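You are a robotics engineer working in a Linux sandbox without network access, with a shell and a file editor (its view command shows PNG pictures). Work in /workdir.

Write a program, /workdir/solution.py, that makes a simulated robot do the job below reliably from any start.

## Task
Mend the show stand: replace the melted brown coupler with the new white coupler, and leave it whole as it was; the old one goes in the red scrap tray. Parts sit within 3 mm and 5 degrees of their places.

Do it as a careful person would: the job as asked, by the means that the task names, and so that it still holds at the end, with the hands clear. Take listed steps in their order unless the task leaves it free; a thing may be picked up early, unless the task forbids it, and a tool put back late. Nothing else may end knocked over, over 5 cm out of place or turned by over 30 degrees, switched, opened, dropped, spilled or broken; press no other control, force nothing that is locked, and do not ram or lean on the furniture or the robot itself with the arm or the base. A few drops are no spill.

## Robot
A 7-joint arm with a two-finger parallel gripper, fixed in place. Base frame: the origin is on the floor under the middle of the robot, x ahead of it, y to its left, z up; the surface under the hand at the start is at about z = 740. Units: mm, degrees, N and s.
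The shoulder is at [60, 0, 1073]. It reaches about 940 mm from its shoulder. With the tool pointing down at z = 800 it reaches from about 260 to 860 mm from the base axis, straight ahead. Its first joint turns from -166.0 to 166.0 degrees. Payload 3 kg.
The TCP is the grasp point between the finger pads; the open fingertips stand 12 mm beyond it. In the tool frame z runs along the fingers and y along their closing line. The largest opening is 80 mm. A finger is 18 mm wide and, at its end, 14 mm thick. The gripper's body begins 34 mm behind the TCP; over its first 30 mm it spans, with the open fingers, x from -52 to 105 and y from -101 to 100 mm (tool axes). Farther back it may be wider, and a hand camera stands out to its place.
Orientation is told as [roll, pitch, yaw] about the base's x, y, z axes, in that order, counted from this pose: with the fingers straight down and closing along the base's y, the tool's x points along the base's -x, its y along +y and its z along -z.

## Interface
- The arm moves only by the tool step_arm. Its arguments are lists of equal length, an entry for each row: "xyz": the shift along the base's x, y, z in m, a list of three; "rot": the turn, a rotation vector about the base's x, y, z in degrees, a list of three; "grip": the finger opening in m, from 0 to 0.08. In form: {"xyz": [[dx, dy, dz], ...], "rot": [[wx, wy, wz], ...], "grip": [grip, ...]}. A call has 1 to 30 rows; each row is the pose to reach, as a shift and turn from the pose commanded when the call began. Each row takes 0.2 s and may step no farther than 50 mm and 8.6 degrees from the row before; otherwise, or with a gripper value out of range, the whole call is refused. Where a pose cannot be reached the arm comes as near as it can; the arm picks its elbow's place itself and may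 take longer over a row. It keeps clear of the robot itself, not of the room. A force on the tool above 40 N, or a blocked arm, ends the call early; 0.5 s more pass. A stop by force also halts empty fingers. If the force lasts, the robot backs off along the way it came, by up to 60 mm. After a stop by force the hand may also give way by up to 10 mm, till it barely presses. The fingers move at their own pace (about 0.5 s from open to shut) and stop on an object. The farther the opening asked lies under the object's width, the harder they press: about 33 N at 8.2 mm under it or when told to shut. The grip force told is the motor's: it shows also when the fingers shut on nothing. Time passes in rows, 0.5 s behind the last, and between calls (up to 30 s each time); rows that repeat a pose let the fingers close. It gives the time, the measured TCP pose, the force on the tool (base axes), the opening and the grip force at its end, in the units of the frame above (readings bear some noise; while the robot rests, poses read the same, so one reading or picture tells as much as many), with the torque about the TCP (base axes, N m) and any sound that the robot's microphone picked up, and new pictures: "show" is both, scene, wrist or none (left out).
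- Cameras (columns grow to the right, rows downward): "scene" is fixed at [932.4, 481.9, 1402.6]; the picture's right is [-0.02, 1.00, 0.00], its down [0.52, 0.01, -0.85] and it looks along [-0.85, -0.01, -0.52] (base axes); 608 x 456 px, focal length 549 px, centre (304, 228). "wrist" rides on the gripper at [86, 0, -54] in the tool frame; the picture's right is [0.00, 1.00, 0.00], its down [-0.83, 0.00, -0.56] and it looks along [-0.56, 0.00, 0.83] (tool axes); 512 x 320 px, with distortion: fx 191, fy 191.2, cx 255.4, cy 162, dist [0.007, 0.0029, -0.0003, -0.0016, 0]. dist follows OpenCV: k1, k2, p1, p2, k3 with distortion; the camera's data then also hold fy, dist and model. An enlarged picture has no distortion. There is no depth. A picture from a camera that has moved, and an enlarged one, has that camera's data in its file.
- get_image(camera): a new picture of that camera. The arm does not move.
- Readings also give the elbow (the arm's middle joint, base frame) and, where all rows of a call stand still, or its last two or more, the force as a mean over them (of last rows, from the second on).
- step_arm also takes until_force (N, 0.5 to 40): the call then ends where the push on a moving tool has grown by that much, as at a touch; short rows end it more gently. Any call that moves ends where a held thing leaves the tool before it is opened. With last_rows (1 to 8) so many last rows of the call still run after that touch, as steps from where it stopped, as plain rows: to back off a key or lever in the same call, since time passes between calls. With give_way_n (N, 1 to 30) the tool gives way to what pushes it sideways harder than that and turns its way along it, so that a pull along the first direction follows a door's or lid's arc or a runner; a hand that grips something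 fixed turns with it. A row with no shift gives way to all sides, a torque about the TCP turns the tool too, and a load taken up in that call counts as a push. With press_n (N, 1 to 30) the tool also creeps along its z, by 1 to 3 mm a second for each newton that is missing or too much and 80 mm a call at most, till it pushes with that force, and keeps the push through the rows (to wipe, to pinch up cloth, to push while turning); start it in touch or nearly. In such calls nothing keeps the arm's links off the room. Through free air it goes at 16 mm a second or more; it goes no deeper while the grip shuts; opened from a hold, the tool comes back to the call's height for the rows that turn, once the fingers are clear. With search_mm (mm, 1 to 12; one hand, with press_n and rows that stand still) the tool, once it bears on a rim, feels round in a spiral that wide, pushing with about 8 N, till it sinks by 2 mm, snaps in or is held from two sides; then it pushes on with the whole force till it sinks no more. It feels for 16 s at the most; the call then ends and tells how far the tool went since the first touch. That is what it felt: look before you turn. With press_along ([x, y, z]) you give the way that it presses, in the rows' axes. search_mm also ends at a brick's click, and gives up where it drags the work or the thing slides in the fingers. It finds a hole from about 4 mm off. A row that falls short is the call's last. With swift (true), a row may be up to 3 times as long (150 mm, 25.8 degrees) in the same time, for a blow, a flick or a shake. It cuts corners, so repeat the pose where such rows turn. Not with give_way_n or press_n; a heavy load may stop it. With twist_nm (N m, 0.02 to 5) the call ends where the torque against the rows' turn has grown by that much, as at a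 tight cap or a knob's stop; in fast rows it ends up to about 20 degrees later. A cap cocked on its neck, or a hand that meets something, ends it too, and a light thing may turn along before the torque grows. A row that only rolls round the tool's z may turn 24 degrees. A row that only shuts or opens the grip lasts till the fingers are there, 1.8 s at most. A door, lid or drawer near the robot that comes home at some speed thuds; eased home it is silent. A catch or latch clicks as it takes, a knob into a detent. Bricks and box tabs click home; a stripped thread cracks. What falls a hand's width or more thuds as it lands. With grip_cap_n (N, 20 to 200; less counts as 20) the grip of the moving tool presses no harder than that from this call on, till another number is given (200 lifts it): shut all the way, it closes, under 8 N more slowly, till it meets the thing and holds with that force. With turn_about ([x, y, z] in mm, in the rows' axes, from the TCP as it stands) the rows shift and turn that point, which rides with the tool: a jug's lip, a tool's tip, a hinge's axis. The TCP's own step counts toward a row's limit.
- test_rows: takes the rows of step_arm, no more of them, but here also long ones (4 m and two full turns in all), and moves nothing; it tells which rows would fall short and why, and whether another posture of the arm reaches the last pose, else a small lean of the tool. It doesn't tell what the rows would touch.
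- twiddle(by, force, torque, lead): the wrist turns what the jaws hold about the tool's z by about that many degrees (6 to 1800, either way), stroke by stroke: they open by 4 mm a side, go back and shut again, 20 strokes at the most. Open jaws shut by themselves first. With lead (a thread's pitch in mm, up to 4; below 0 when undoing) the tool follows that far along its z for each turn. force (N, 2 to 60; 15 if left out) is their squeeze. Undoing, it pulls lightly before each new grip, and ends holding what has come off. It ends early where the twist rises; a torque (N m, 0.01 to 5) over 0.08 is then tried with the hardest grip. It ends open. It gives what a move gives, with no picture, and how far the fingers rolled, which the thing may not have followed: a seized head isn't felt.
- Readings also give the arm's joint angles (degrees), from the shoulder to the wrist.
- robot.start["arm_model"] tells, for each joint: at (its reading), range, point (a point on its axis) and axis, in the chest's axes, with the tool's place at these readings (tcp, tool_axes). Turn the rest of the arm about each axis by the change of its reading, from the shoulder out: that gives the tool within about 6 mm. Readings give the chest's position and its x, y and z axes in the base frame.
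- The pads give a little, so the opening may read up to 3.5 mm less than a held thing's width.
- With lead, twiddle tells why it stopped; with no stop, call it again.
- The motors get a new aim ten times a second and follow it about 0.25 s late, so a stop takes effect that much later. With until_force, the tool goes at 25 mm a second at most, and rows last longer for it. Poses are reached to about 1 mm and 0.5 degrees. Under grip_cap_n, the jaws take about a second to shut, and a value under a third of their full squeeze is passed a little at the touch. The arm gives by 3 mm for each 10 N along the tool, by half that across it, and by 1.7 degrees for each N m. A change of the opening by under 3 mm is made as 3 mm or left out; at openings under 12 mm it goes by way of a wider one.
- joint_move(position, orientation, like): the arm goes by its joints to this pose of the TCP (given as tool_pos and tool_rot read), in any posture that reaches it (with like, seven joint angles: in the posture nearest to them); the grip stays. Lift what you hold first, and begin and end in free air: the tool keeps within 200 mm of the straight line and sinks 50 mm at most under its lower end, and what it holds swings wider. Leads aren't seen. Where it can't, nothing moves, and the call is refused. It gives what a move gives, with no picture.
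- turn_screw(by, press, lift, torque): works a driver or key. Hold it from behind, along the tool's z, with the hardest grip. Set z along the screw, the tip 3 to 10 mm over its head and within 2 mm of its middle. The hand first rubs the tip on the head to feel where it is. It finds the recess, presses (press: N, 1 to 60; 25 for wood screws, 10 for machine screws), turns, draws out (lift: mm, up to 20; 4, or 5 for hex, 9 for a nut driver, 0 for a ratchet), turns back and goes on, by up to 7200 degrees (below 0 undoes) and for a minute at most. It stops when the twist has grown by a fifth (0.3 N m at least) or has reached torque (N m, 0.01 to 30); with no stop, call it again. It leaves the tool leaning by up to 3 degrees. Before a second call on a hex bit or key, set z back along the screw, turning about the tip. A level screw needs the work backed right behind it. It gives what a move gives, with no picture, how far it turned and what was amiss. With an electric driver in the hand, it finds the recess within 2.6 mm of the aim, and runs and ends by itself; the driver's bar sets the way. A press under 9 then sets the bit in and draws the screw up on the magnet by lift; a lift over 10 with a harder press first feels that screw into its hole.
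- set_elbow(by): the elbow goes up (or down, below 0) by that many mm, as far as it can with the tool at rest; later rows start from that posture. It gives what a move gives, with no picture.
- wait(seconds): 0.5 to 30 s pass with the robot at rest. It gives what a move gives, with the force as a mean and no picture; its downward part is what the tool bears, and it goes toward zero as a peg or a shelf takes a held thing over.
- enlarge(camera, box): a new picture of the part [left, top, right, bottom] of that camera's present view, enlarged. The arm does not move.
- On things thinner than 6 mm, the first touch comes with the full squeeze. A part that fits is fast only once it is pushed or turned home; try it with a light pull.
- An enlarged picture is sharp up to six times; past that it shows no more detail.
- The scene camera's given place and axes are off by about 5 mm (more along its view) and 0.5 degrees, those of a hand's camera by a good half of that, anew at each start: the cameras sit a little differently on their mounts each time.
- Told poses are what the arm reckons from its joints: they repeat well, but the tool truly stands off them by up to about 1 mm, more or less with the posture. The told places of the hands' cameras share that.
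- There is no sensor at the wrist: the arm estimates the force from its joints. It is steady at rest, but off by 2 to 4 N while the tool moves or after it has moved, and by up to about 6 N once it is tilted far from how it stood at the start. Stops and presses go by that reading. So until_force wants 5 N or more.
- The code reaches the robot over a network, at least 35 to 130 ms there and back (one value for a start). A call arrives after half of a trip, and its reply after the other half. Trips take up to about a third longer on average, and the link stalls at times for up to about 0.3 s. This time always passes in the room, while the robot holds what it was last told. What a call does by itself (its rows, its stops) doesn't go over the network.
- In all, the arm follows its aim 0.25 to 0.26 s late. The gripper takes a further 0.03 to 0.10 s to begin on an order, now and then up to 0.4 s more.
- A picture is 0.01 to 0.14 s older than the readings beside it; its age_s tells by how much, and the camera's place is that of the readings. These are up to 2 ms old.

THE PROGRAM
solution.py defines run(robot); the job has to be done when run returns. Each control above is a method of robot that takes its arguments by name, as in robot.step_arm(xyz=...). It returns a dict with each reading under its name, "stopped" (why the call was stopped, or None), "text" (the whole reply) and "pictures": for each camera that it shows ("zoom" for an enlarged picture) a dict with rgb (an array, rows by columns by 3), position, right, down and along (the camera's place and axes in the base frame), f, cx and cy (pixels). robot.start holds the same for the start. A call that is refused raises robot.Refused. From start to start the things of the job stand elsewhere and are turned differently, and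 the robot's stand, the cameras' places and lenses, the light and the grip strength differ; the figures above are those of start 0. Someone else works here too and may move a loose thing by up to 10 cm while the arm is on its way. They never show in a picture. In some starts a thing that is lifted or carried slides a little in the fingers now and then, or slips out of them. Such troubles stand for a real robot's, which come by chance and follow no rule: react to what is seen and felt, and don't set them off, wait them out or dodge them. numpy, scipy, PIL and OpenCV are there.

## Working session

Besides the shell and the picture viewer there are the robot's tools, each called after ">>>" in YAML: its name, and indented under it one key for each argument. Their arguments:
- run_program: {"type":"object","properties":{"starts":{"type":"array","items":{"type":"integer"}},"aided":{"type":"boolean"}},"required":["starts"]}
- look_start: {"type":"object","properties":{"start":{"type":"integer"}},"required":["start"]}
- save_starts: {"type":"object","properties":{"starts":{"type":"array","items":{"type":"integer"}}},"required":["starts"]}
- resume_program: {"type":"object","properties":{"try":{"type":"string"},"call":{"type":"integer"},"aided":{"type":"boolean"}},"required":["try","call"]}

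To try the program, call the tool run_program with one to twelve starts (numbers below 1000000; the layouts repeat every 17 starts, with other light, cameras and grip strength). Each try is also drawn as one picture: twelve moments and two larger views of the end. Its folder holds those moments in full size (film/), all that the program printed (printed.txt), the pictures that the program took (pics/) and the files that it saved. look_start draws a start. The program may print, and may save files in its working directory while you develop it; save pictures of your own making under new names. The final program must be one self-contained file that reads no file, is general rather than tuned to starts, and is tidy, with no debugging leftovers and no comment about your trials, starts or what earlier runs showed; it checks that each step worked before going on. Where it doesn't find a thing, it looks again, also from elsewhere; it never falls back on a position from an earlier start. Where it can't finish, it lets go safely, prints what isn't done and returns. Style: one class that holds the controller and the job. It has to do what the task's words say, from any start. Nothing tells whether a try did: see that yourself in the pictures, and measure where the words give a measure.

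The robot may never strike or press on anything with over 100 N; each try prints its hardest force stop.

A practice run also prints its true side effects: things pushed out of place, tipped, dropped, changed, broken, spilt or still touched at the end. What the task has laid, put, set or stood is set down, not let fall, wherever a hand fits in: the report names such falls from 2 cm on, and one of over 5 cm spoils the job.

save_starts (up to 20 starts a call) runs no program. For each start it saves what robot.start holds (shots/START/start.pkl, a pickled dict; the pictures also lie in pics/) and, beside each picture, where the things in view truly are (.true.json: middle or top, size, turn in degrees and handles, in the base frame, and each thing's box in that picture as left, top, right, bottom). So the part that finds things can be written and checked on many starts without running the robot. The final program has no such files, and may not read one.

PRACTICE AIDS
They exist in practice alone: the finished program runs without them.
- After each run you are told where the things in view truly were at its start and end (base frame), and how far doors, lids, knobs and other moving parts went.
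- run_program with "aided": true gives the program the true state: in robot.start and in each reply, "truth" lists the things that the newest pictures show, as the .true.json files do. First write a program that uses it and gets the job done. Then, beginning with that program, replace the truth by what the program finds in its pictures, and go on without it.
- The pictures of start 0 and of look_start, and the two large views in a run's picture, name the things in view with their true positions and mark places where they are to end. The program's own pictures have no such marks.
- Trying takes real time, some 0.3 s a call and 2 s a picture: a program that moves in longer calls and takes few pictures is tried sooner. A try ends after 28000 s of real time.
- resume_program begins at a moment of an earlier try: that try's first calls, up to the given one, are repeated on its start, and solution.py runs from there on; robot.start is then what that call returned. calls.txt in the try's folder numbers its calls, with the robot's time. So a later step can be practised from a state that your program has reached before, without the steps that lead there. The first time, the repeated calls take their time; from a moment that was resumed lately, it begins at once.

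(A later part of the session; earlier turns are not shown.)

```bash
cd /workdir/dev; ls; cat build.sh; wc -l vis.py job.py; cat vis.py
```

```text
a.png
aided.py
base.py
build.sh
data.py
ed.py
flip.py
geo.py
inj.sh
inj_tmp.py
inject.py
job.py
m.png
maps.py
mont.py
o0.txt
o1.txt
scenes0.png
scenes1.png
show.py
sum.sh
t1.py
t2.py
t3.py
t4.py
t5.py
t6.py
t7.py
t8.py
t9.py
trace.py
tune.py
tv.py
vis.py
wrists.png
cd /workdir/dev; cat vis.py job.py > ../solution.py; [ "$1" = dbg ] && cat trace.py >> ../solution.py; [ -n "$2" ] && cat $2 >> ../solution.py; python3 -m pyflakes ../solution.py 2>/dev/null; python3 -c "import ast;ast.parse(open('../solution.py').read())"; wc -l ../solution.py
  409 vis.py
  681 job.py
 1090 total
"""Mends the show stand: swaps its melted coupler for the new one and builds it up again.

Lengths are in mm and angles in degrees. A pose is a 4 x 4 matrix in the base frame; a part's
own frame lies in the middle of its underside, with z up its axis.
"""
from contextlib import suppress
from types import SimpleNamespace

import cv2
import numpy as np
from scipy import ndimage
from scipy.optimize import least_squares
from scipy.spatial.transform import Rotation


# ---------------------------------------------------------------- poses

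def pose(position=(0, 0, 0), yaw=0.0, pitch=0.0):
    matrix = np.eye(4)
    matrix[:3, :3] = Rotation.from_euler("ZY", [yaw, pitch], degrees=True).as_matrix()
    matrix[:3, 3] = position
    return matrix


def nudge(six):
    """The pose given by a shift and a rotation vector."""
    matrix = pose(six[:3])
    matrix[:3, :3] = Rotation.from_rotvec(six[3:], degrees=True).as_matrix()
    return matrix


def carry_points(matrix, points):
    return np.asarray(points) @ matrix[:3, :3].T + matrix[:3, 3]


def yaw_of(matrix):
    return np.degrees(np.arctan2(-matrix[0, 1], matrix[1, 1]))


def tilt_of(matrix):
    return np.degrees(np.arccos(np.clip(matrix[2, 2], -1, 1)))


def levelled(matrix, limit=4):
    """The pose set upright, if it leans by less than the limit."""
    return pose(matrix[:3, 3], yaw_of(matrix)) if tilt_of(matrix) < limit else matrix


def overturned(matrix):
    return tilt_of(matrix) > 45


def apart(a, b):
    """The level distance between two poses."""
    return np.linalg.norm(a[:2, 3] - b[:2, 3])


def wrap(angle, period=360.0):
    return (angle + period / 2) % period - period / 2


# ---------------------------------------------------------------- shapes
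# A shape is a list of convex pieces: corners, tint (brightness, teal, red), and the level
# along the axis, which says what hides what.

PLAIN, LIGHT, DARK, TEAL, BROWN, RED = (0, 0, 0), (1, 0, 0), (-1, 0, 0), (0, 1, 0), (0, -1, 0), (0, 0, 1)


def circle(radius, z, count=48):
    angles = np.linspace(0, 2 * np.pi, count, endpoint=False)
    return np.c_[radius * np.cos(angles), radius * np.sin(angles), np.full(count, z)]


def drum(r0, z0, r1, z1, tint=PLAIN):
    return np.vstack([circle(r0, z0), circle(r1, z1)]), tint, (z0 + z1) / 2


def box(xs, ys, zs):
    return np.array([(x, y, z) for x in xs for y in ys for z in zs], float)


def rib(yaw):
    corners = np.vstack([box((4, 13.6), (-3, 3), (10, 12.8)), box((4, 13.6), (-1.2, 1.2), (15,))])
    return carry_points(pose(yaw=yaw), corners), PLAIN, 12.5


def post(yaw):
    return carry_points(pose(yaw=yaw), drum(6, 39, 6, 63)[0] + (59, 0, 0)), PLAIN, 51


def slab(length, width, z0, z1, tint):
    """A block with rounded upright edges."""
    centres = box((4 - length / 2, length / 2 - 4), (4 - width / 2, width / 2 - 4), (z0, z1))
    return (centres[:, None] + circle(4, 0, 16)).reshape(-1, 3), tint, (z0 + z1) / 2


def raised(shape, height):
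    return [(corners + (0, 0, height), tint, level + height) for corners, tint, level in shape]


PLATTER = [drum(74.8, 9.5, 74.8, 12, TEAL), drum(19.8, 12, 19.8, 34.4, TEAL), drum(19.4, 34.5, 19.4, 34.5, TEAL),
           drum(20, 0, 20, 9.5, TEAL)]
LIGHTHOUSE = [drum(15.2, -0.5, 15.2, 23), drum(13.4, 23, 12.6, 33, RED), drum(12.6, 33, 11.7, 45.8),
              drum(11.7, 45.8, 11, 55.7, RED), drum(11, 55.7, 10.2, 66.5), drum(12.3, 66.5, 12.3, 69.2, DARK),
              drum(7, 69.2, 7, 78.4), drum(9, 78.4, 1.4, 87, RED)]
COUPLER = [drum(14, 0.4, 14, 10), drum(14, 10, 14, 10), rib(0), rib(120), rib(240), drum(4.2, 10, 4.2, 15),
           drum(14, 0.4, 14, 0.4), drum(3.4, 0.3, 3.4, 0.3, DARK)]
TRAY = [slab(98, 78, 0, 30, RED)]
TRAY_WALLS = [slab(100, 80, 0, 4, RED)] + [(box(xs, ys, (0, 30)), RED, 15) for xs, ys in (
    ((-50, -47), (-40, 40)), ((47, 50), (-40, 40)), ((-50, 50), (-40, -37)), ((-50, 50), (37, 40)))]
BASE = [drum(85, 0, 85, 39), drum(106, 0, 106, 1)]
POSTS = [post(0), post(120), post(240), drum(3, 39, 3, 56)]
POST_CIRCLE = [drum(68, 0, 68, 63)]
DISPLAY = PLATTER[:2] + raised(LIGHTHOUSE, 26)


def finger_pieces(opening):
    """The fingers and the palm in the hand's frame: z up, the camera on the side of -x."""
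    pieces = [box((-32, 32), (-101, 101), (34, 60))]
    for side in (-1, 1):
        near = opening / 2
        pad = box((-9.5, 9.5), (side * near, side * (near + 14.5)), (-12.5, 9))
        shank = np.vstack([box((-9.5, 9.5), (side * (near + 6), side * (near + 16)), (4,)),
                           box((-11, 11), (side * (near + 8), side * (near + 32)), (34,))])
        pieces += [pad, shank]
    return pieces


def placed(shape, place):
    """The corners of the shape's pieces when it stands at the place."""
    return [carry_points(place, piece[0]) for piece in shape]


def footing(shape, place):
    """The point under the middle of the shape on which it rests."""
    corners = np.vstack(placed(shape, place))
    return np.array([*(corners.min(0) + corners.max(0))[:2] / 2, corners[:, 2].min()])


def tumbled(spot):
    """The ways in which a coupler may lie on the spot: upright, upside down and on its side."""
    return ([spot @ pose(yaw=turn) for turn in range(0, 120, 10)]
            + [spot @ pose((0, 0, 15), turn, 180) for turn in range(0, 120, 30)]
            + [spot @ pose((0, 0, 14), turn, 90) @ pose((0, 0, -7), roll)
               for turn in range(0, 360, 15) for roll in (0, 40, 80)])


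def block(xs, ys, zs, spacing=8):
    """Points that fill a box."""
    return box(*(np.linspace(*ends, 2 + int(abs(ends[1] - ends[0]) / spacing)) for ends in (xs, ys, zs)))


def filled(pieces):
    """Points on and within convex pieces."""
    return np.vstack([corners + share * (corners.mean(0) - corners) * (1, 1, 0)
                      for corners in pieces for share in np.linspace(0, 0.9, 7)])


def hand_points(opening):
    """Points that fill the fingers, the gripper's body, its camera and the wrist."""
    pieces = [block((-45, 45), (-101, 101), (34, 100)), block((-105, 52), (-26, 26), (34, 90)),
              block((-60, 60), (-60, 60), (100, 160), 15), block((-105, 105), (-105, 105), (160, 260), 20)]
    for side in (-1, 1):
        for z in range(-12, 35, 4):
            inner, outer = np.interp(z, (9, 10, 34), (0, 6, 8)), np.interp(z, (4, 34), (14, 32))
            pieces.append(block((-9, 9), (side * (opening / 2 + inner), side * (opening / 2 + outer)), (z, z), 5))
    return np.vstack(pieces)


# ---------------------------------------------------------------- pictures

def camera_of(picture):
    camera = pose(picture["position"])
    camera[:3, :3] = Rotation.from_matrix(np.array([picture[k] for k in ("right", "down", "along")]).T).as_matrix()
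    return camera


def make_view(picture, correction=np.eye(4), blockers=(), cast=1):
    """A picture without distortion and colour cast, with its camera's pose, its tints, and what the blockers hide."""
    rgb = (np.asarray(picture["rgb"]) / cast).astype(np.float32)
    if picture.get("dist") is not None:
        lens, ideal = (np.array([[picture["f"], 0, picture["cx"]], [0, fy, picture["cy"]], [0, 0, 1]])
                       for fy in (picture.get("fy", picture["f"]), picture["f"]))
        table, _ = cv2.initUndistortRectifyMap(lens, np.asarray(picture["dist"], float), None, ideal,
                                               rgb.shape[1::-1], cv2.CV_32FC2)
        rgb = cv2.remap(rgb, table, None, cv2.INTER_LINEAR, borderMode=cv2.BORDER_REPLICATE)
    rgb = cv2.GaussianBlur(rgb, (0, 0), 0.8)
    r, g, b = cv2.split(rgb)
    total = r + g + b + 30
    tints = cv2.merge([np.log(total), 4 * (np.minimum(g, b) - r) / total, 4 * (r - np.maximum(g, b)) / total])
    view = SimpleNamespace(camera=camera_of(picture) @ correction, f=picture["f"], rgb=rgb, tints=tints,
                           centre=np.array([picture["cx"], picture["cy"]]) - 0.5)
    view.hidden = silhouette(view, blockers)
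    return view


def silhouette(view, pieces):
    """The pixels that convex pieces, given by their corners, cover."""
    mask = np.zeros(view.tints.shape[:2], np.uint8)
    for corners in pieces:
        points = carry_points(np.linalg.inv(view.camera), corners)
        if points[:, 2].min() > 5:
            paint(mask, to_pixels(view, points), 1)
    return mask


def to_pixels(view, points):
    return view.f * points[..., :2] / np.maximum(points[..., 2:], 1) + view.centre


def project(view, points):
    return to_pixels(view, carry_points(np.linalg.inv(view.camera), points))


def paint(image, pixels, value):
    hull = cv2.convexHull(np.clip(pixels, -8000, 8000).astype(np.float32), returnPoints=False).ravel()
    cv2.fillConvexPoly(image, np.round(np.clip(pixels[hull], -8000, 8000) * 16).astype(np.int32), value, shift=4)
    return hull


def sample(image, pixels, outside=0.0, mode=cv2.INTER_LINEAR):
    """The image's values at a table of pixels."""
    return cv2.remap(image, pixels.astype(np.float32), None, mode,
                     borderMode=cv2.BORDER_CONSTANT, borderValue=(outside,) * 4)


def visible_edges(view, shape, place):
    """Points on the shape's edges that the view shows: where on the shape, their pixels, the
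    outward normals in the picture, and the step in tint to be expected from outside to inside."""
    to_camera = np.linalg.inv(view.camera) @ place
    eye = np.linalg.inv(to_camera)[:3, 3]
    order = sorted(range(len(shape)), key=lambda k: (-round(abs(shape[k][2] - eye[2]), 3),
                                                     -np.linalg.norm(shape[k][0].mean(0) - eye)))
    labels = np.zeros(view.hidden.shape, np.uint8)
    points, normals, owners = [], [], []
    for k in order:
        corners = shape[k][0]
        pixels = to_pixels(view, carry_points(to_camera, corners))
        ring = paint(labels, pixels, k + 1)
        after = np.roll(ring, -1)
        run = pixels[after] - pixels[ring]
        length = np.linalg.norm(run, axis=1) + 1e-9
        reach = np.r_[0, np.cumsum(length)]
        steps = np.arange(1, reach[-1], max(5, reach[-1] / 400))
        side = np.searchsorted(reach, steps, "right") - 1
        share = ((steps - reach[side]) / length[side])[:, None]
        points.append(corners[ring[side]] * (1 - share) + corners[after[side]] * share)
        normals.append(run[side][:, ::-1] * (1, -1) / length[side, None])
        owners.append(np.full(len(side), k + 1))
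    points, normals, owners = np.vstack(points), np.vstack(normals), np.concatenate(owners)
    if not len(points):
        return points, normals, normals, points
    labels[cv2.dilate(view.hidden, np.ones((5, 5), np.uint8)) > 0] = 255
    pixels = to_pixels(view, carry_points(to_camera, points))
    inner, outer = sample(labels, np.stack([pixels - 2 * normals, pixels + 2 * normals]), 255, cv2.INTER_NEAREST)
    keep = (inner == owners) & (outer != owners) & (outer != 255)
    tints = np.array([PLAIN] + [piece[1] for piece in shape], float)
    step = tints[inner[keep]] - tints[outer[keep]]
    step[step[:, 1:].any(axis=1), 0] = 0
    return points[keep], pixels[keep], normals[keep], step


def edge_strength(view, pixels, normals, step, reach):
    """For each edge point, how well the picture shows that edge at -reach .. reach pixels along its normal."""
    offsets = np.arange(-reach - 1, reach + 2)
    lines = pixels[:, None] + offsets[None, :, None] * normals[:, None]
    along = 1.5 * normals[:, None, ::-1] * (1, -1)
    values = sum(sample(view.tints, lines + k * along, np.nan) for k in (-1, 0, 1)) / 3
    slope = np.nan_to_num(values[:, :-2] - values[:, 2:])
    tinted = np.einsum("nkc,nc->nk", slope, step)
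    return np.where(step.any(axis=1)[:, None], tinted, 2 * np.abs(slope[..., 0]))


def match_edges(view, shape, place, window):
    """Pairs edge points of the shape with the picture's edges, looking window mm to either side."""
    points, pixels, normals, step = visible_edges(view, shape, place)
    scale = view.f / max(carry_points(np.linalg.inv(view.camera), place[:3, 3])[2], 30)
    if len(points) < 8:
        return SimpleNamespace(count=0, offsets=np.zeros(0), scale=scale)
    reach = int(np.clip(window * scale, 3, 90))
    strength = edge_strength(view, pixels, normals, step, reach)
    nearness = np.exp(-0.6 * np.linspace(-1, 1, 2 * reach + 1) ** 2)
    best = np.argmax((strength * nearness)[:, 1:-1], axis=1) + 1
    before, peak, after = (strength[np.arange(len(best)), best + k] for k in (-1, 0, 1))
    good = (peak > 0.07) & (peak >= before) & (peak >= after)
    offsets = best - reach + 0.5 * (after - before) / np.maximum(2 * peak - before - after, 1e-6)
    targets = pixels + offsets[:, None] * normals
    return SimpleNamespace(count=len(points), points=points[good], normals=normals[good], targets=targets[good],
                           offsets=offsets[good], scale=scale)


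def fit(views, shape, place, spread, windows=(6, 3, 1.5, 1), camera_spread=(0,) * 6):
    """Fits the shape to the views, starting from place. spread says how far the place may be off
    (a shift and a turn in its own axes, 0 for what is known), camera_spread the same of the camera.
    Gives the place, the camera's correction, and the share of the edges that the pictures bear out."""
    spread = np.array([*spread, *camera_spread], float)
    free = spread > 0
    values = np.zeros(12)

    def corrected():
        return [SimpleNamespace(**{**vars(view), "camera": view.camera @ nudge(values[6:])}) for view in views]

    def misfit(trial, matches, tolerance):
        values[free] = trial
        moved = place @ nudge(values[:6])
        errors = [((project(view, carry_points(moved, m.points)) - m.targets) * m.normals).sum(1)
                  / max(tolerance * m.scale, 0.5) for view, m in zip(corrected(), matches) if m.count]
        errors = np.concatenate(errors + [[]])
        return np.r_[0.5 * np.sign(errors) * np.sqrt(np.log1p(errors ** 2)), trial / spread[free]]

    for window in windows:
        matches = [match_edges(view, shape, place @ nudge(values[:6]), window) for view in corrected()]
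        values[free] = least_squares(misfit, values[free], args=(matches, window / 5), x_scale=spread[free],
                                     max_nfev=20).x
    place = place @ nudge(values[:6])
    matches = [match_edges(view, shape, place, 0) for view in corrected()]
    close = sum(np.sum(np.abs(m.offsets) < 1.6) for m in matches)
    return place, nudge(values[6:]), close / max(sum(m.count for m in matches), 40)


def outline(eye, shape, place, depth):
    """Points depth mm inside and outside the edges that the shape shows to the eye, and their steps in tint."""
    corners = np.vstack(placed(shape, place))
    middle = (corners.min(0) + corners.max(0)) / 2
    camera = pose(eye)
    camera[:3, :3] = Rotation.align_vectors([middle - eye], [(0, 0, 1)])[0].as_matrix()
    f = 40 * np.linalg.norm(middle - eye) / np.linalg.norm(corners - middle, axis=1).max()
    view = SimpleNamespace(camera=camera, f=f, centre=np.array([64, 64]), hidden=np.zeros((128, 128), np.uint8))
    points, _, normals, step = visible_edges(view, shape, place)
    points, across = carry_points(place, points), depth * normals @ camera[:3, :2].T
    return points - across, points + across, step


def search(view, shape, places, radius, grain, likely=lambda place: True):
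    """Slides the shape, in each of the given places, over a level square of that radius in steps of grain.
    Gives the few likely places where it matches the view best, the very best first."""
    tints = np.where(view.hidden[..., None] > 0, np.float32(np.nan), view.tints)
    patch = min(20 * grain, 2 * radius)
    steps = np.arange(-patch / 2, patch / 2 + grain, grain)
    shifts = box(steps, steps, (0,))
    count = int(np.ceil(2 * radius / patch))
    middles = patch * (np.arange(count) - (count - 1) / 2)
    found = []
    for middle in box(middles, middles, (0,)):
        for place in places:
            place = pose(middle) @ place
            near = project(view, place[:3, 3] + shifts)
            if not np.all((near > -40) & (near < np.add(view.hidden.shape[::-1], 40)), axis=1).any():
                continue
            inner, outer, step = outline(view.camera[:3, 3], shape, place, grain)
            contrast = (sample(tints, project(view, inner + shifts[:, None]), np.nan)
                        - sample(tints, project(view, outer + shifts[:, None]), np.nan))
            strength = np.where(step.any(axis=1), (contrast * step).sum(-1) / 0.5, np.abs(contrast[..., 0]) / 0.25)
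            score = np.nansum(np.tanh(strength), axis=1) / (0.7 * np.isfinite(strength).sum(1) + 0.3 * len(step))
            found.append((score.max(), pose(shifts[score.argmax()]) @ place))
    best = []
    for _, place in sorted(found, key=lambda entry: -entry[0]):
        if all(apart(place, b) > 4 * grain or not np.allclose(place[2], b[2]) for b in best) and likely(place):
            best.append(place)
        if len(best) == 5:
            break
    return best


def bare_mat(view, cells, centre):
    """Which of the table's cells the view shows as the even, unbroken mat round the centre."""
    pixels = project(view, cells)
    seen = sample(cv2.dilate(view.hidden, np.ones((7, 7), np.uint8)), pixels, 1, cv2.INTER_NEAREST) == 0
    tints = sample(cv2.GaussianBlur(view.tints, (0, 0), 0.7), pixels)
    ring = seen & (np.abs(np.linalg.norm(cells[..., :2] - centre, axis=-1) - 160) < 50)
    off = tints - np.median(tints[ring], axis=0)
    ripple = cv2.morphologyEx(tints, cv2.MORPH_GRADIENT, np.ones((3, 3), np.uint8)).max(axis=-1)
    even = (seen & (ripple < 0.08 + 2 * np.median(ripple[ring])) & (np.abs(off[..., 1:]).max(axis=-1) < 0.13)
            & (off[..., 0] > -1) & (off[..., 0] < 0.45))
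    labels, _ = ndimage.label(ndimage.binary_opening(even))
    return labels == 1 + np.bincount(labels[ring], minlength=2)[1:].argmax()


def looks_right(view, part, place, in_sight=0.0):
    """Whether the view shows that share of the part at the place, in the part's colour, and with the dark bore
    where a coupler's underside faces the camera."""
    eye = np.linalg.solve(place, view.camera)[:3, 3]
    if part.shape is COUPLER and eye[2] < -0.5 * np.linalg.norm(eye):
        bore, face = (sample(view.tints[..., 0], project(view, carry_points(place, circle(radius, 0)))[None])
                      for radius in (1.5, 9))
        if bore.min() > np.median(face) - 0.4:
            return False
    low, high, share = part.hue
    covered = silhouette(view, placed(part.shape, place))
    hues = view.tints[covered > view.hidden, 1]
    return len(hues) > in_sight * covered.sum() and np.mean((hues > low) & (hues < high)) >= share


def recognise(view, part, places, doubt):
    """The part's pose in a close view, at the first of the places or else near any of them, and how well the
    view bears it out. Its height and lean stay those of that place, unless others fit better by more than doubt."""
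    def refine(start):
        place, _, quality = fit([view], part.shape, start, (6, 6, 0, 0, 0, 10 * part.ribbed), part.windows[-3:])
        free, _, better = fit([view], part.shape, place, (4, 4, 4, 4, 4, 10 * part.ribbed), part.windows)
        merit = max(quality, better - (doubt if abs(start[2, 2]) > 0.5 else 0.03))
        if merit > quality:
            place, quality = free, better
        return (place, quality, merit) if looks_right(view, part, place) else (place, 0, 0)

    place, quality, merit = refine(places[0])
    if quality < 0.66 or part.fallen:
        rivals = [refine(start) for start in search(view, part.shape, places, 3 * part.grain, part.grain / 3)]
        place, quality, _ = max([(place, quality, merit + 0.03)] + rivals, key=lambda result: result[2])
    return place, quality
```

```bash
cd /workdir/dev; sed -n 1,420p job.py
```

```text
# ---------------------------------------------------------------- the job

TABLE = 740.0
SHOULDER = np.array([60.0, 0.0])
CELL, CELLS = 5.0, 181
DOWN = (0, 0, -1)


def describe(name, shape, **facts):
    """A thing of the job. outlines and grain serve to spot it from afar, windows to fit its edges; period is
    the turn that leaves it the same; grip, width and gape say how high and how wide the fingers take it; seat
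    is its height on the stand; hue is the range of the teal tint that a given share of it has to show."""
    usual = dict(solid=shape, outlines=[shape], period=120, ribbed=False, hue=(-9, 9, 0),
                 place=None, seen=False, fallen=False)
    return SimpleNamespace(name=name, shape=shape, **{**usual, **facts})


class StandMender:
    """Moves the arm, keeps track of the things on the bench, and does the job.

    InterruptedError ends a step that is worth another try; RuntimeError ends the job.
    """

    def __init__(self, robot):
        self.robot = robot
        self.reading = robot.start
        self.aim = self.hand()
        self.grip = 80.0
        self.lens = robot.start["pictures"]["wrist"]
        self.mount = np.linalg.inv(self.hand()) @ camera_of(self.lens)
        self.correction, self.cast = np.eye(4), 1
        self.held = self.in_hand = None
        self.stand = self.cells = None
        self.mat = np.zeros((CELLS, CELLS), bool)
        self.ground = np.full((CELLS, CELLS), TABLE + 200, np.float32)
        self.heading = self.rib_yaw = 0.0
        self.snapped = False
        coupler = dict(grain=3, windows=(1.5, 1, 0.7), ribbed=True, grip=13.7, width=27, gape=42,
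                       seat=TABLE + 46)
        self.lighthouse = describe("lighthouse", LIGHTHOUSE, grain=2.5, windows=(3, 1.5, 1), period=15,
                                   grip=58, width=21, gape=55, seat=TABLE + 82)
        self.platter = describe("platter", PLATTER, outlines=[PLATTER[:1]], grain=8, windows=(12, 6, 3, 1.5, 1),
                                grip=26, width=40, gape=70, seat=TABLE + 56)
        self.old = describe("old coupler", COUPLER, outlines=[[drum(14, 0, 14, 11, BROWN)], COUPLER[:1]],
                            hue=(-1.5, -0.5, 0.25), **coupler)
        self.new = describe("new coupler", COUPLER, outlines=[[drum(14, 0, 14, 11, LIGHT)], COUPLER[:1]],
                            hue=(-0.5, 0.5, 0.8), **coupler)
        self.tray = describe("scrap tray", TRAY, solid=TRAY_WALLS, grain=7, windows=(6, 3, 1.5), period=180, ribbed=True)
        self.things = [self.lighthouse, self.platter, self.old, self.new, self.tray]

    # ------------------------------------------------------------ moving

    def hand(self):
        hand = pose(self.reading["tool_pos"])
        hand[:3, :3] = Rotation.from_euler("xyz", self.reading["tool_rot"], degrees=True).as_matrix()
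        return hand

    def rows(self, path):
        turns = [Rotation.from_matrix(p[:3, :3] @ self.aim[:3, :3].T).as_rotvec(degrees=True) for p in path]
        return dict(xyz=[((p[:3, 3] - self.aim[:3, 3]) / 1000).tolist() for p in path],
                    rot=[turn.tolist() for turn in turns], grip=[self.grip / 1000] * len(path))

    def between(self, start, end, step):
        """Evenly spaced poses after start, up to end. The wrist turns by way of its middle position."""
        yaws = np.array([self.heading + wrap(yaw_of(p) - self.heading) for p in (start, end)])
        leans = np.array([Rotation.from_matrix((pose(yaw=-yaw) @ p)[:3, :3]).as_rotvec(degrees=True)
                          for yaw, p in zip(yaws, (start, end))])
        places = np.array([start[:3, 3], end[:3, 3]])
        turn = abs(yaws[1] - yaws[0]) + np.linalg.norm(leans[1] - leans[0])
        count = int(max(1, np.ceil(np.linalg.norm(places[1] - places[0]) / step), np.ceil(turn / min(step / 2, 7))))
        shares = [np.array([1 - k / count, k / count]) for k in range(1, count + 1)]
        return [pose(s @ places, s @ yaws) @ nudge(np.r_[0, 0, 0, s @ leans]) for s in shares]

    def follow(self, path, **options):
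        """Moves through the poses, one a row. Tells whether a touch that was asked for ended the move."""
        for first in range(0, len(path), 30):
            piece = path[first:first + 30]
            self.reading = self.robot.step_arm(**self.rows(piece), **options)
            self.snapped |= "snap" in str(self.reading.get("heard"))
            stopped = self.reading["stopped"]
            short = "out of reach" in self.reading["text"]
            hand = self.hand()
            if stopped or short or "press_n" in options:
                self.aim = hand
            else:
                self.aim = piece[-1].copy()
                self.aim[:3, 3] += 0.4 * (hand[:3, 3] - self.aim[:3, 3])
            if self.held and self.reading["opening"] < self.held.width / 2:
                self.lose()
            if stopped and "until_force" in options:
                return True
            if short or (stopped and "press_n" not in options):
                raise InterruptedError(stopped or "a pose was out of reach")
        return False

    def go(self, goal, step=20, **options):
        """Moves straight to the goal and comes to rest there."""
        return self.follow(self.between(self.aim, goal, step) + [goal] * 2, **options)

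    def rise(self, height, step=20):
        self.go(pose((0, 0, height)) @ self.aim, step)

        self.grip = opening
        self.follow([self.aim])

    def press(self, force, rows, **options):
        self.follow([self.aim] * rows, press_n=force, press_along=list(DOWN), **options)

    def reachable(self, goal):
        path = self.between(self.aim, goal, 40)
        return "would fall short" not in self.robot.test_rows(**self.rows(path[::-1][::1 + len(path) // 20][::-1]))

    def travel(self, goal):
        """Goes to the goal over whatever lies between; with a load, slowly and no higher than need be."""
        step, margin, gap = (12, 10, 20 if self.held is self.platter else 12) if self.held else (35, 25, 25)
        path = [self.aim] + self.between(self.aim, goal, step)
        heights = self.heights(margin, self.held)
        body = self.body(self.grip if self.held is None else self.held.width, self.held)
        need = np.array([self.lowest(p, body, heights) + gap for p in path])
        need = np.maximum(ndimage.maximum_filter1d(need, 3), 0 if self.held else TABLE + 125)
        need[[0, -1]] = np.maximum(need[[0, -1]], (self.aim[2, 3], goal[2, 3]))
        need = np.minimum(np.maximum.accumulate(need), np.maximum.accumulate(need[::-1])[::-1])
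        if self.held is None:
            need = np.maximum(need, [p[2, 3] for p in path])
        stops = [self.aim] + [pose((0, 0, z - p[2, 3])) @ p for p, z in zip(path, need)] + [goal]
        self.follow([p for a, b in zip(stops, stops[1:]) if not np.allclose(a, b, atol=0.01)
                     for p in self.between(a, b, 1.3 * step)] + [goal] * 2)

    def swing_to(self, goal):
        """Takes the arm, high above the bench, into an easy posture at the goal."""
        order = dict(position=goal[:3, 3].tolist(), orientation=[0, 0, self.heading],
                     like=[self.heading, 10, 0, 100, 0, 70, 0])
        try:
            self.reading = self.robot.joint_move(**order)
        except self.robot.Refused:
            self.pass_mast()
            self.reading = self.robot.joint_move(**order)
        self.aim = self.hand()

    def pass_mast(self):
        """Frees a forearm that lies behind the robot's mast: draws it in close and brings it round."""
        level = self.aim[2, 3]
        for bearing, radius, z, yaw in ((140, 470, level, 60), (155, 450, level, 100), (180, 420, level, 130),
                                        (180, 120, 1350, 130), (140, 120, 1350, 100), (110, 120, 1350, 90),
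                                        (80, 120, 1350, 80), (70, 480, 1200, 70)):
            self.go(pose((*SHOULDER + carry_points(pose(yaw=bearing), (radius, 0, 0))[:2], z), yaw), 30)

    # ------------------------------------------------------------ room to move

    def to_cells(self, points):
        return (points[..., 1::-1] - self.cells[0, 0, 1::-1]) / CELL

    def obstacles(self, without, posts):
        """The convex pieces of the stand's base and of all things but one."""
        return placed(BASE[:1] + posts, self.stand) + [
            corners for thing in self.things if thing is not without and thing.place is not None
            for corners in placed(thing.solid, thing.place)]

    def heights(self, margin, without=None, posts=POST_CIRCLE):
        """The top of what stands on each cell of the bench or within the margin of it."""
        heights = self.ground.copy()
        for corners in self.obstacles(without, posts):
            layer = np.zeros_like(heights)
            paint(layer, self.to_cells(corners), float(corners[:, 2].max()))
            heights = np.maximum(heights, layer)
        size = 1 + 2 * int(margin / CELL)
        return cv2.dilate(heights, cv2.getStructuringElement(cv2.MORPH_ELLIPSE, (size, size)))

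    def body(self, opening, load=None):
        """Points that fill the hand and its load."""
        return np.vstack([hand_points(opening)] + ([filled(placed(load.solid, self.in_hand))] if load else []))

    def lowest(self, hand, body, heights):
        """The least height of the TCP at which the hand, placed and turned so, touches nothing."""
        points = carry_points(hand, body)
        columns, rows = np.clip(np.round(self.to_cells(points)).astype(int), 0, CELLS - 1).T
        return hand[2, 3] + np.max(heights[rows, columns] - points[:, 2])

    def roomiest(self, hands, opening, part, drawback):
        """Of the hand poses that can be reached, the one with most room, and then with the least twist of
        the wrist and other drawback."""
        body = np.vstack([self.body(opening), np.linspace(self.mount[:3, 3], (0, 0, 0), 20)])
        maps = [self.heights(margin, part, POSTS[:3 if apart(hands[0], self.stand) < 10 else 4])
                for margin in (0, 5, 10, 20)]

        def cost(hand):
            depths = np.maximum([self.lowest(hand, body, heights) - hand[2, 3] - 1 for heights in maps], 0)
            twist = abs(wrap(yaw_of(hand) - self.heading))
            return (depths > 0) @ (900, 300, 120, 50) + 20 * depths[0] + twist + 900 * (twist > 140) + drawback(hand)

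        for hand in sorted(hands, key=cost)[:30]:
            if self.reachable(hand):
                return hand
        raise RuntimeError(f"the hand cannot get at the place of the {part.name}")

    def distance_from(self, place):
        return np.linalg.norm(self.cells[..., :2] - place[:2, 3], axis=-1)

    def free_spot(self, part):
        """The spot on the mat near the stand where the part is least in the way."""
        reach = np.linalg.norm(self.cells[..., :2] - SHOULDER, axis=-1)
        bare = ndimage.distance_transform_edt(self.mat) * CELL

        def best(room):
            score = np.minimum(np.minimum.reduce(room + [reach - 310, 750 - reach]), 20)
            index = np.argmax(score - 0.03 * self.distance_from(self.stand))
            return pose(self.cells.reshape(-1, 3)[index]), score.flat[index]

        others = [t.place for t in self.things if t is not part and t.place is not None]
        room = [2 * (bare - (75 if part is self.platter else 35)), self.distance_from(self.stand) - 175]
        if part is self.platter:
            room += [self.distance_from(place) - 130 for place in others]
        else:
            if part is self.lighthouse and self.mounted(self.platter):
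                others.append(self.free_spot(self.platter))
            room += [self.distance_from(place) - 140 for place in others]
        spot, score = best(room)
        if score < (-45 if part.ribbed else -25):
            raise RuntimeError(f"there is no room on the mat for the {part.name}")
        return spot

    # ------------------------------------------------------------ looking

    def look(self, shape=None, place=None, margin=10, blockers=()):
        """A view from the hand: all of it, or enlarged round a shape at its place (None if out of sight)."""
        hand = self.hand()
        blockers = [*blockers, *(carry_points(hand, corners) for corners in finger_pieces(self.reading["opening"]))]
        if self.held and shape is not self.held.shape:
            blockers += placed(self.held.shape, hand @ self.in_hand)
        if shape is None:
            picture = self.robot.get_image(camera="wrist")["pictures"]["wrist"]
            return make_view(picture, self.correction, blockers, self.cast)
        wide = SimpleNamespace(camera=hand @ self.mount @ self.correction, f=self.lens["f"],
                               centre=np.array([self.lens["cx"], self.lens["cy"]]))
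        frame = np.array(self.lens["rgb"].shape[1::-1])
        corners = np.vstack(placed(shape, place))
        pixels = project(wide, np.vstack([corners + shift for shift in margin * np.vstack([np.eye(3), -np.eye(3)])]))
        low, high = np.maximum(pixels.min(0), 0), np.minimum(pixels.max(0), frame)
        if np.any(high - low < 8):
            return None
        half = frame / 2 * np.clip(np.max((high - low) / frame), 1 / 6, 0.99)
        middle = np.clip((low + high) / 2, half, frame - half)
        reply = self.robot.enlarge(camera="wrist", box=[int(v) for v in (*middle - half, *middle + half)])
        return make_view(reply["pictures"]["zoom"], self.correction, blockers, self.cast)

    def guesses(self, part, place):
        """The poses that the part may have taken at about that place, the likeliest first."""
        if part is self.held:
            return [self.hand() @ pose((0, 0, -slide), pitch=lean) @ self.in_hand @ pose(yaw=turn)
                    for slide in range(0, 16, 3) for lean in (0, -7, 7) for turn in (0, -8, 8)[:1 + 2 * part.ribbed]]
        if part.fallen and part.shape is COUPLER:
            x, y, z = footing(COUPLER, place)
            return [place] + tumbled(pose((x, y, TABLE + 39 * (z > TABLE + 25 and apart(place, self.stand) < 88))))
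        return [place @ pose(yaw=turn) for turn in range(0, part.period if part.ribbed else 1, 10)]

    def examine(self, part, place=None):
        """Looks closely for the part at or near the place, or where it was. Notes its pose if it is there."""
        place = part.place if place is None else place
        eye = self.hand() @ self.mount
        in_front = [corners for corners in self.obstacles(part, []) if corners[:, 2].max() > place[2, 3] + 12
                    and apart(pose(corners.mean(0)), eye) < apart(place, eye)]
        view = self.look(part.shape, pose((0, 0, -4 * (part is self.held))) @ place, 5 + 2 * part.grain, in_front)
        if view is None:
            return False
        near = np.linalg.norm((eye - place)[:3, 3]) < 260
        doubt = 1 if part is self.tray else 0.05 if near else 0.2
        found, quality = recognise(view, part, self.guesses(part, place), doubt)
        expected = near and np.linalg.norm((found - place)[:3, 3]) < 1.5 and not part.fallen
        if quality < (0.38 if expected else 0.52):
            return False
        turn = yaw_of(np.linalg.inv(place) @ found)
        part.place, part.seen = found @ pose(yaw=wrap(turn, part.period) - turn), True
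        return True

    def resting_places(self, part, middle, fallen):
        """The ways in which the part may rest at the middle: on the table or, if it has fallen, on the stand."""
        upright = pose((*middle[:2, 3], TABLE), self.heading if part.place is None else yaw_of(part.place))
        if part is self.tray:
            return [upright @ pose(yaw=turn) for turn in range(0, 180, 20)]
        if not fallen:
            return [upright]
        places = [pose((0, 0, z)) @ upright for z in (0, 39, part.seat - TABLE)]
        if part is self.platter:
            places += [pose((0, 0, z)) @ upright @ pose(yaw=turn, pitch=lean) @ pose(yaw=-turn)
                       for turn in range(0, 360, 45) for z, lean in ((20, 20), (45, 15))]
        return places

    def seek(self, part, middle, radius, fallen=False):
        """Searches that far round the middle for the part, and looks closely at whatever is like it."""
        def likely(place):
            borne = part is self.platter or (place[2, 3] > TABLE + 10) == (apart(place, self.stand) < 88)
            return borne and looks_right(view, part, place, 0.6)

        places = self.resting_places(part, middle, fallen)
        view = self.look([drum(radius, 0, radius, 40)], places[0])
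        return view is not None and any(self.examine(part, place) for shape in part.outlines
                                        for place in search(view, shape, places, radius, part.grain, likely)[:3])

    def overlook(self, place, side=0, height=340):
        """The hand pose from which the camera has the whole of the bench round a place below it."""
        return pose((*place[:2, 3], TABLE + height), self.heading) @ pose((-70, side, 0), pitch=25)

    def survey(self, wanted):
        """Looks over the bench, with the fingers shut and open, for the bare mat and the things that lie loose."""
        self.travel(self.overlook(self.stand))
        loose = [t for t in self.things if t is wanted or not (self.mounted(t) or (t is self.old and t.place is None))]
        for thing in loose:
            thing.seen = False
        views = []
        for opening in (0, 80):
            self.set_grip(opening)
            views.append(self.look())
            for thing in loose:
                if not thing.seen and not (thing.place is not None and self.examine(thing)):
                    self.seek(thing, self.stand, 360)
        self.chart(views)
        for thing in loose:
            if not thing.seen and (thing is wanted or thing.place is None):
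                self.locate(thing)
                self.chart(views)

    def chart(self, views):
        """Maps the bare mat. What else lies behind the stand is taken to rise like the leaning card."""
        pieces = placed(BASE, self.stand) + [corners for thing in self.things if thing.place is not None
                                             for corners in placed(thing.shape, thing.place)]
        known = cv2.dilate(silhouette(views[0], pieces), np.ones((9, 9), np.uint8))
        known = sample(known, project(views[0], self.cells), 0, cv2.INTER_NEAREST) > 0
        self.mat = np.any([bare_mat(view, self.cells, self.stand[:2, 3]) for view in views], axis=0) | (self.mat & known)
        reach = np.linalg.norm(self.cells[..., :2] - SHOULDER, axis=-1)
        level = self.mat | known | (reach < np.linalg.norm(self.stand[:2, 3] - SHOULDER) - 30)
        depth = np.maximum(ndimage.distance_transform_edt(~level) - 1, 0) * CELL
        self.ground = (TABLE + np.minimum(1.5 * depth, 270)).astype(np.float32)

    def locate(self, part):
        """Finds a part that is not where it was, from one viewpoint after another."""
        middle = self.stand if part.place is None else part.place
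        for place, side, height in ((middle, 0, 230), (self.stand, 0, 260), (middle, 110, 260), (middle, -110, 260),
                                    (self.stand, 160, 340), (self.stand, -160, 340)):
            goal = self.overlook(place, side, height)
            if self.reachable(goal):
                self.travel(goal)
                if self.seek(part, place, 120, fallen=True) or self.seek(part, self.stand, 400, fallen=True):
                    return
        raise RuntimeError(f"the {part.name} is nowhere to be seen")

    def find_stand(self):
        """Finds the stand by its platter and lighthouse: in the fixed camera, else by looking round."""
        def spot(view):
            for place in search(view, PLATTER[:1], [pose((*SHOULDER, self.platter.seat))], 900, 8)[:3]:
                place, _, quality = fit([view], DISPLAY, place, (15, 15, 6, 0, 0, 0), (12, 6, 3))
                if quality > 0.5:
                    return place
            return None

        place = spot(make_view(self.robot.start["pictures"]["scene"]))
        for bearing in (90, 45, 0, -45, -90):
            if place is None:
                self.heading = bearing
                self.swing_to(pose((*SHOULDER, TABLE + 400), bearing) @ pose((450, 0, 0)))
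                place = spot(self.look())
                if place is None:
                    place = spot(make_view(self.robot.get_image(camera="scene")["pictures"]["scene"]))
        if place is None:
            raise RuntimeError("the show stand is nowhere to be seen")
        return place

    def calibrate(self, place):
        """Fixes the stand's place, and how the hand's camera sits, from several sides and heights."""
        self.heading = np.degrees(np.arctan2(*(place[:2, 3] - SHOULDER)[::-1]))
        above = pose((*place[:2, 3], TABLE), self.heading)
        self.swing_to(above @ pose((-60, 0, 340)))
        views = []
        for back, height, turn in ((0, 300, 0), (0, 220, -80), (0, 220, 80), (0, 220, 0), (100, 220, 0), (100, 120, 0)):
            self.go(above @ pose((-back, 0, height), turn), 35)
            views.append(self.look(PLATTER, pose((*above[:2, 3], self.platter.seat)), 40 if not views else 14))
            if len(views) == 1:
                place = search(views[0], PLATTER[:1], [pose((*above[:2, 3], self.platter.seat))], 50, 4)[0]
                above[:2, 3] = place[:2, 3]
        self.rise(100)
        view = self.look()
        grey = np.nanmedian(sample(view.rgb, project(view, carry_points(above, circle(150, 0)))[None], np.nan)[0], axis=0)
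        self.cast = grey / grey.mean()
        for shape, windows in ((PLATTER[:1], (8, 4, 2, 1)), (DISPLAY, (2, 1, 1))):
            place, correction, quality = fit(views, shape, place, (10, 10, 0, 0, 0, 0), windows, (3, 3, 4, .4, .4, .4))
            self.correction = self.correction @ correction
            for view in views:
                view.camera = view.camera @ correction
        if quality < 0.45:
            raise RuntimeError("the show stand could not be measured")
        self.stand = pose((*place[:2, 3], TABLE), self.heading)
        for part in (self.platter, self.lighthouse):
            part.place = self.seat(part)
        steps = (np.arange(CELLS) - CELLS // 2) * CELL
        self.cells = box(steps, steps, (0,)).reshape(CELLS, CELLS, 3) + self.stand[:3, 3]

    def find_posts(self):
        """Turns the stand's pose so that its three posts are where the camera sees them."""
        view = self.look(BASE[:1], self.stand)
        fits = [fit([view], POSTS[:3], self.stand @ pose(yaw=turn), (0, 0, 0, 0, 0, 6)) for turn in range(0, 120, 8)]
        self.stand = max(fits, key=lambda result: result[2])[0]

    # ------------------------------------------------------------ where things belong

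    def seat(self, part):
        """The part's pose on the stand."""
        middle = self.platter.place if part is self.lighthouse else self.stand
        return pose((*middle[:2, 3], part.seat), self.rib_yaw if part.ribbed else self.heading)

    def mounted(self, part, slack=1.5):
        if part is self.tray or part.place is None:
            return False
        return (apart(part.place, self.seat(part)) < 2.5 and tilt_of(part.place) < 4
                and -2.5 < part.place[2, 3] - part.seat < slack)

    def parked(self, part):
        others = [t.place for t in self.things if t is not part and t.place is not None]
        return (tilt_of(part.place) < 4 and abs(part.place[2, 3] - TABLE) < 4
```

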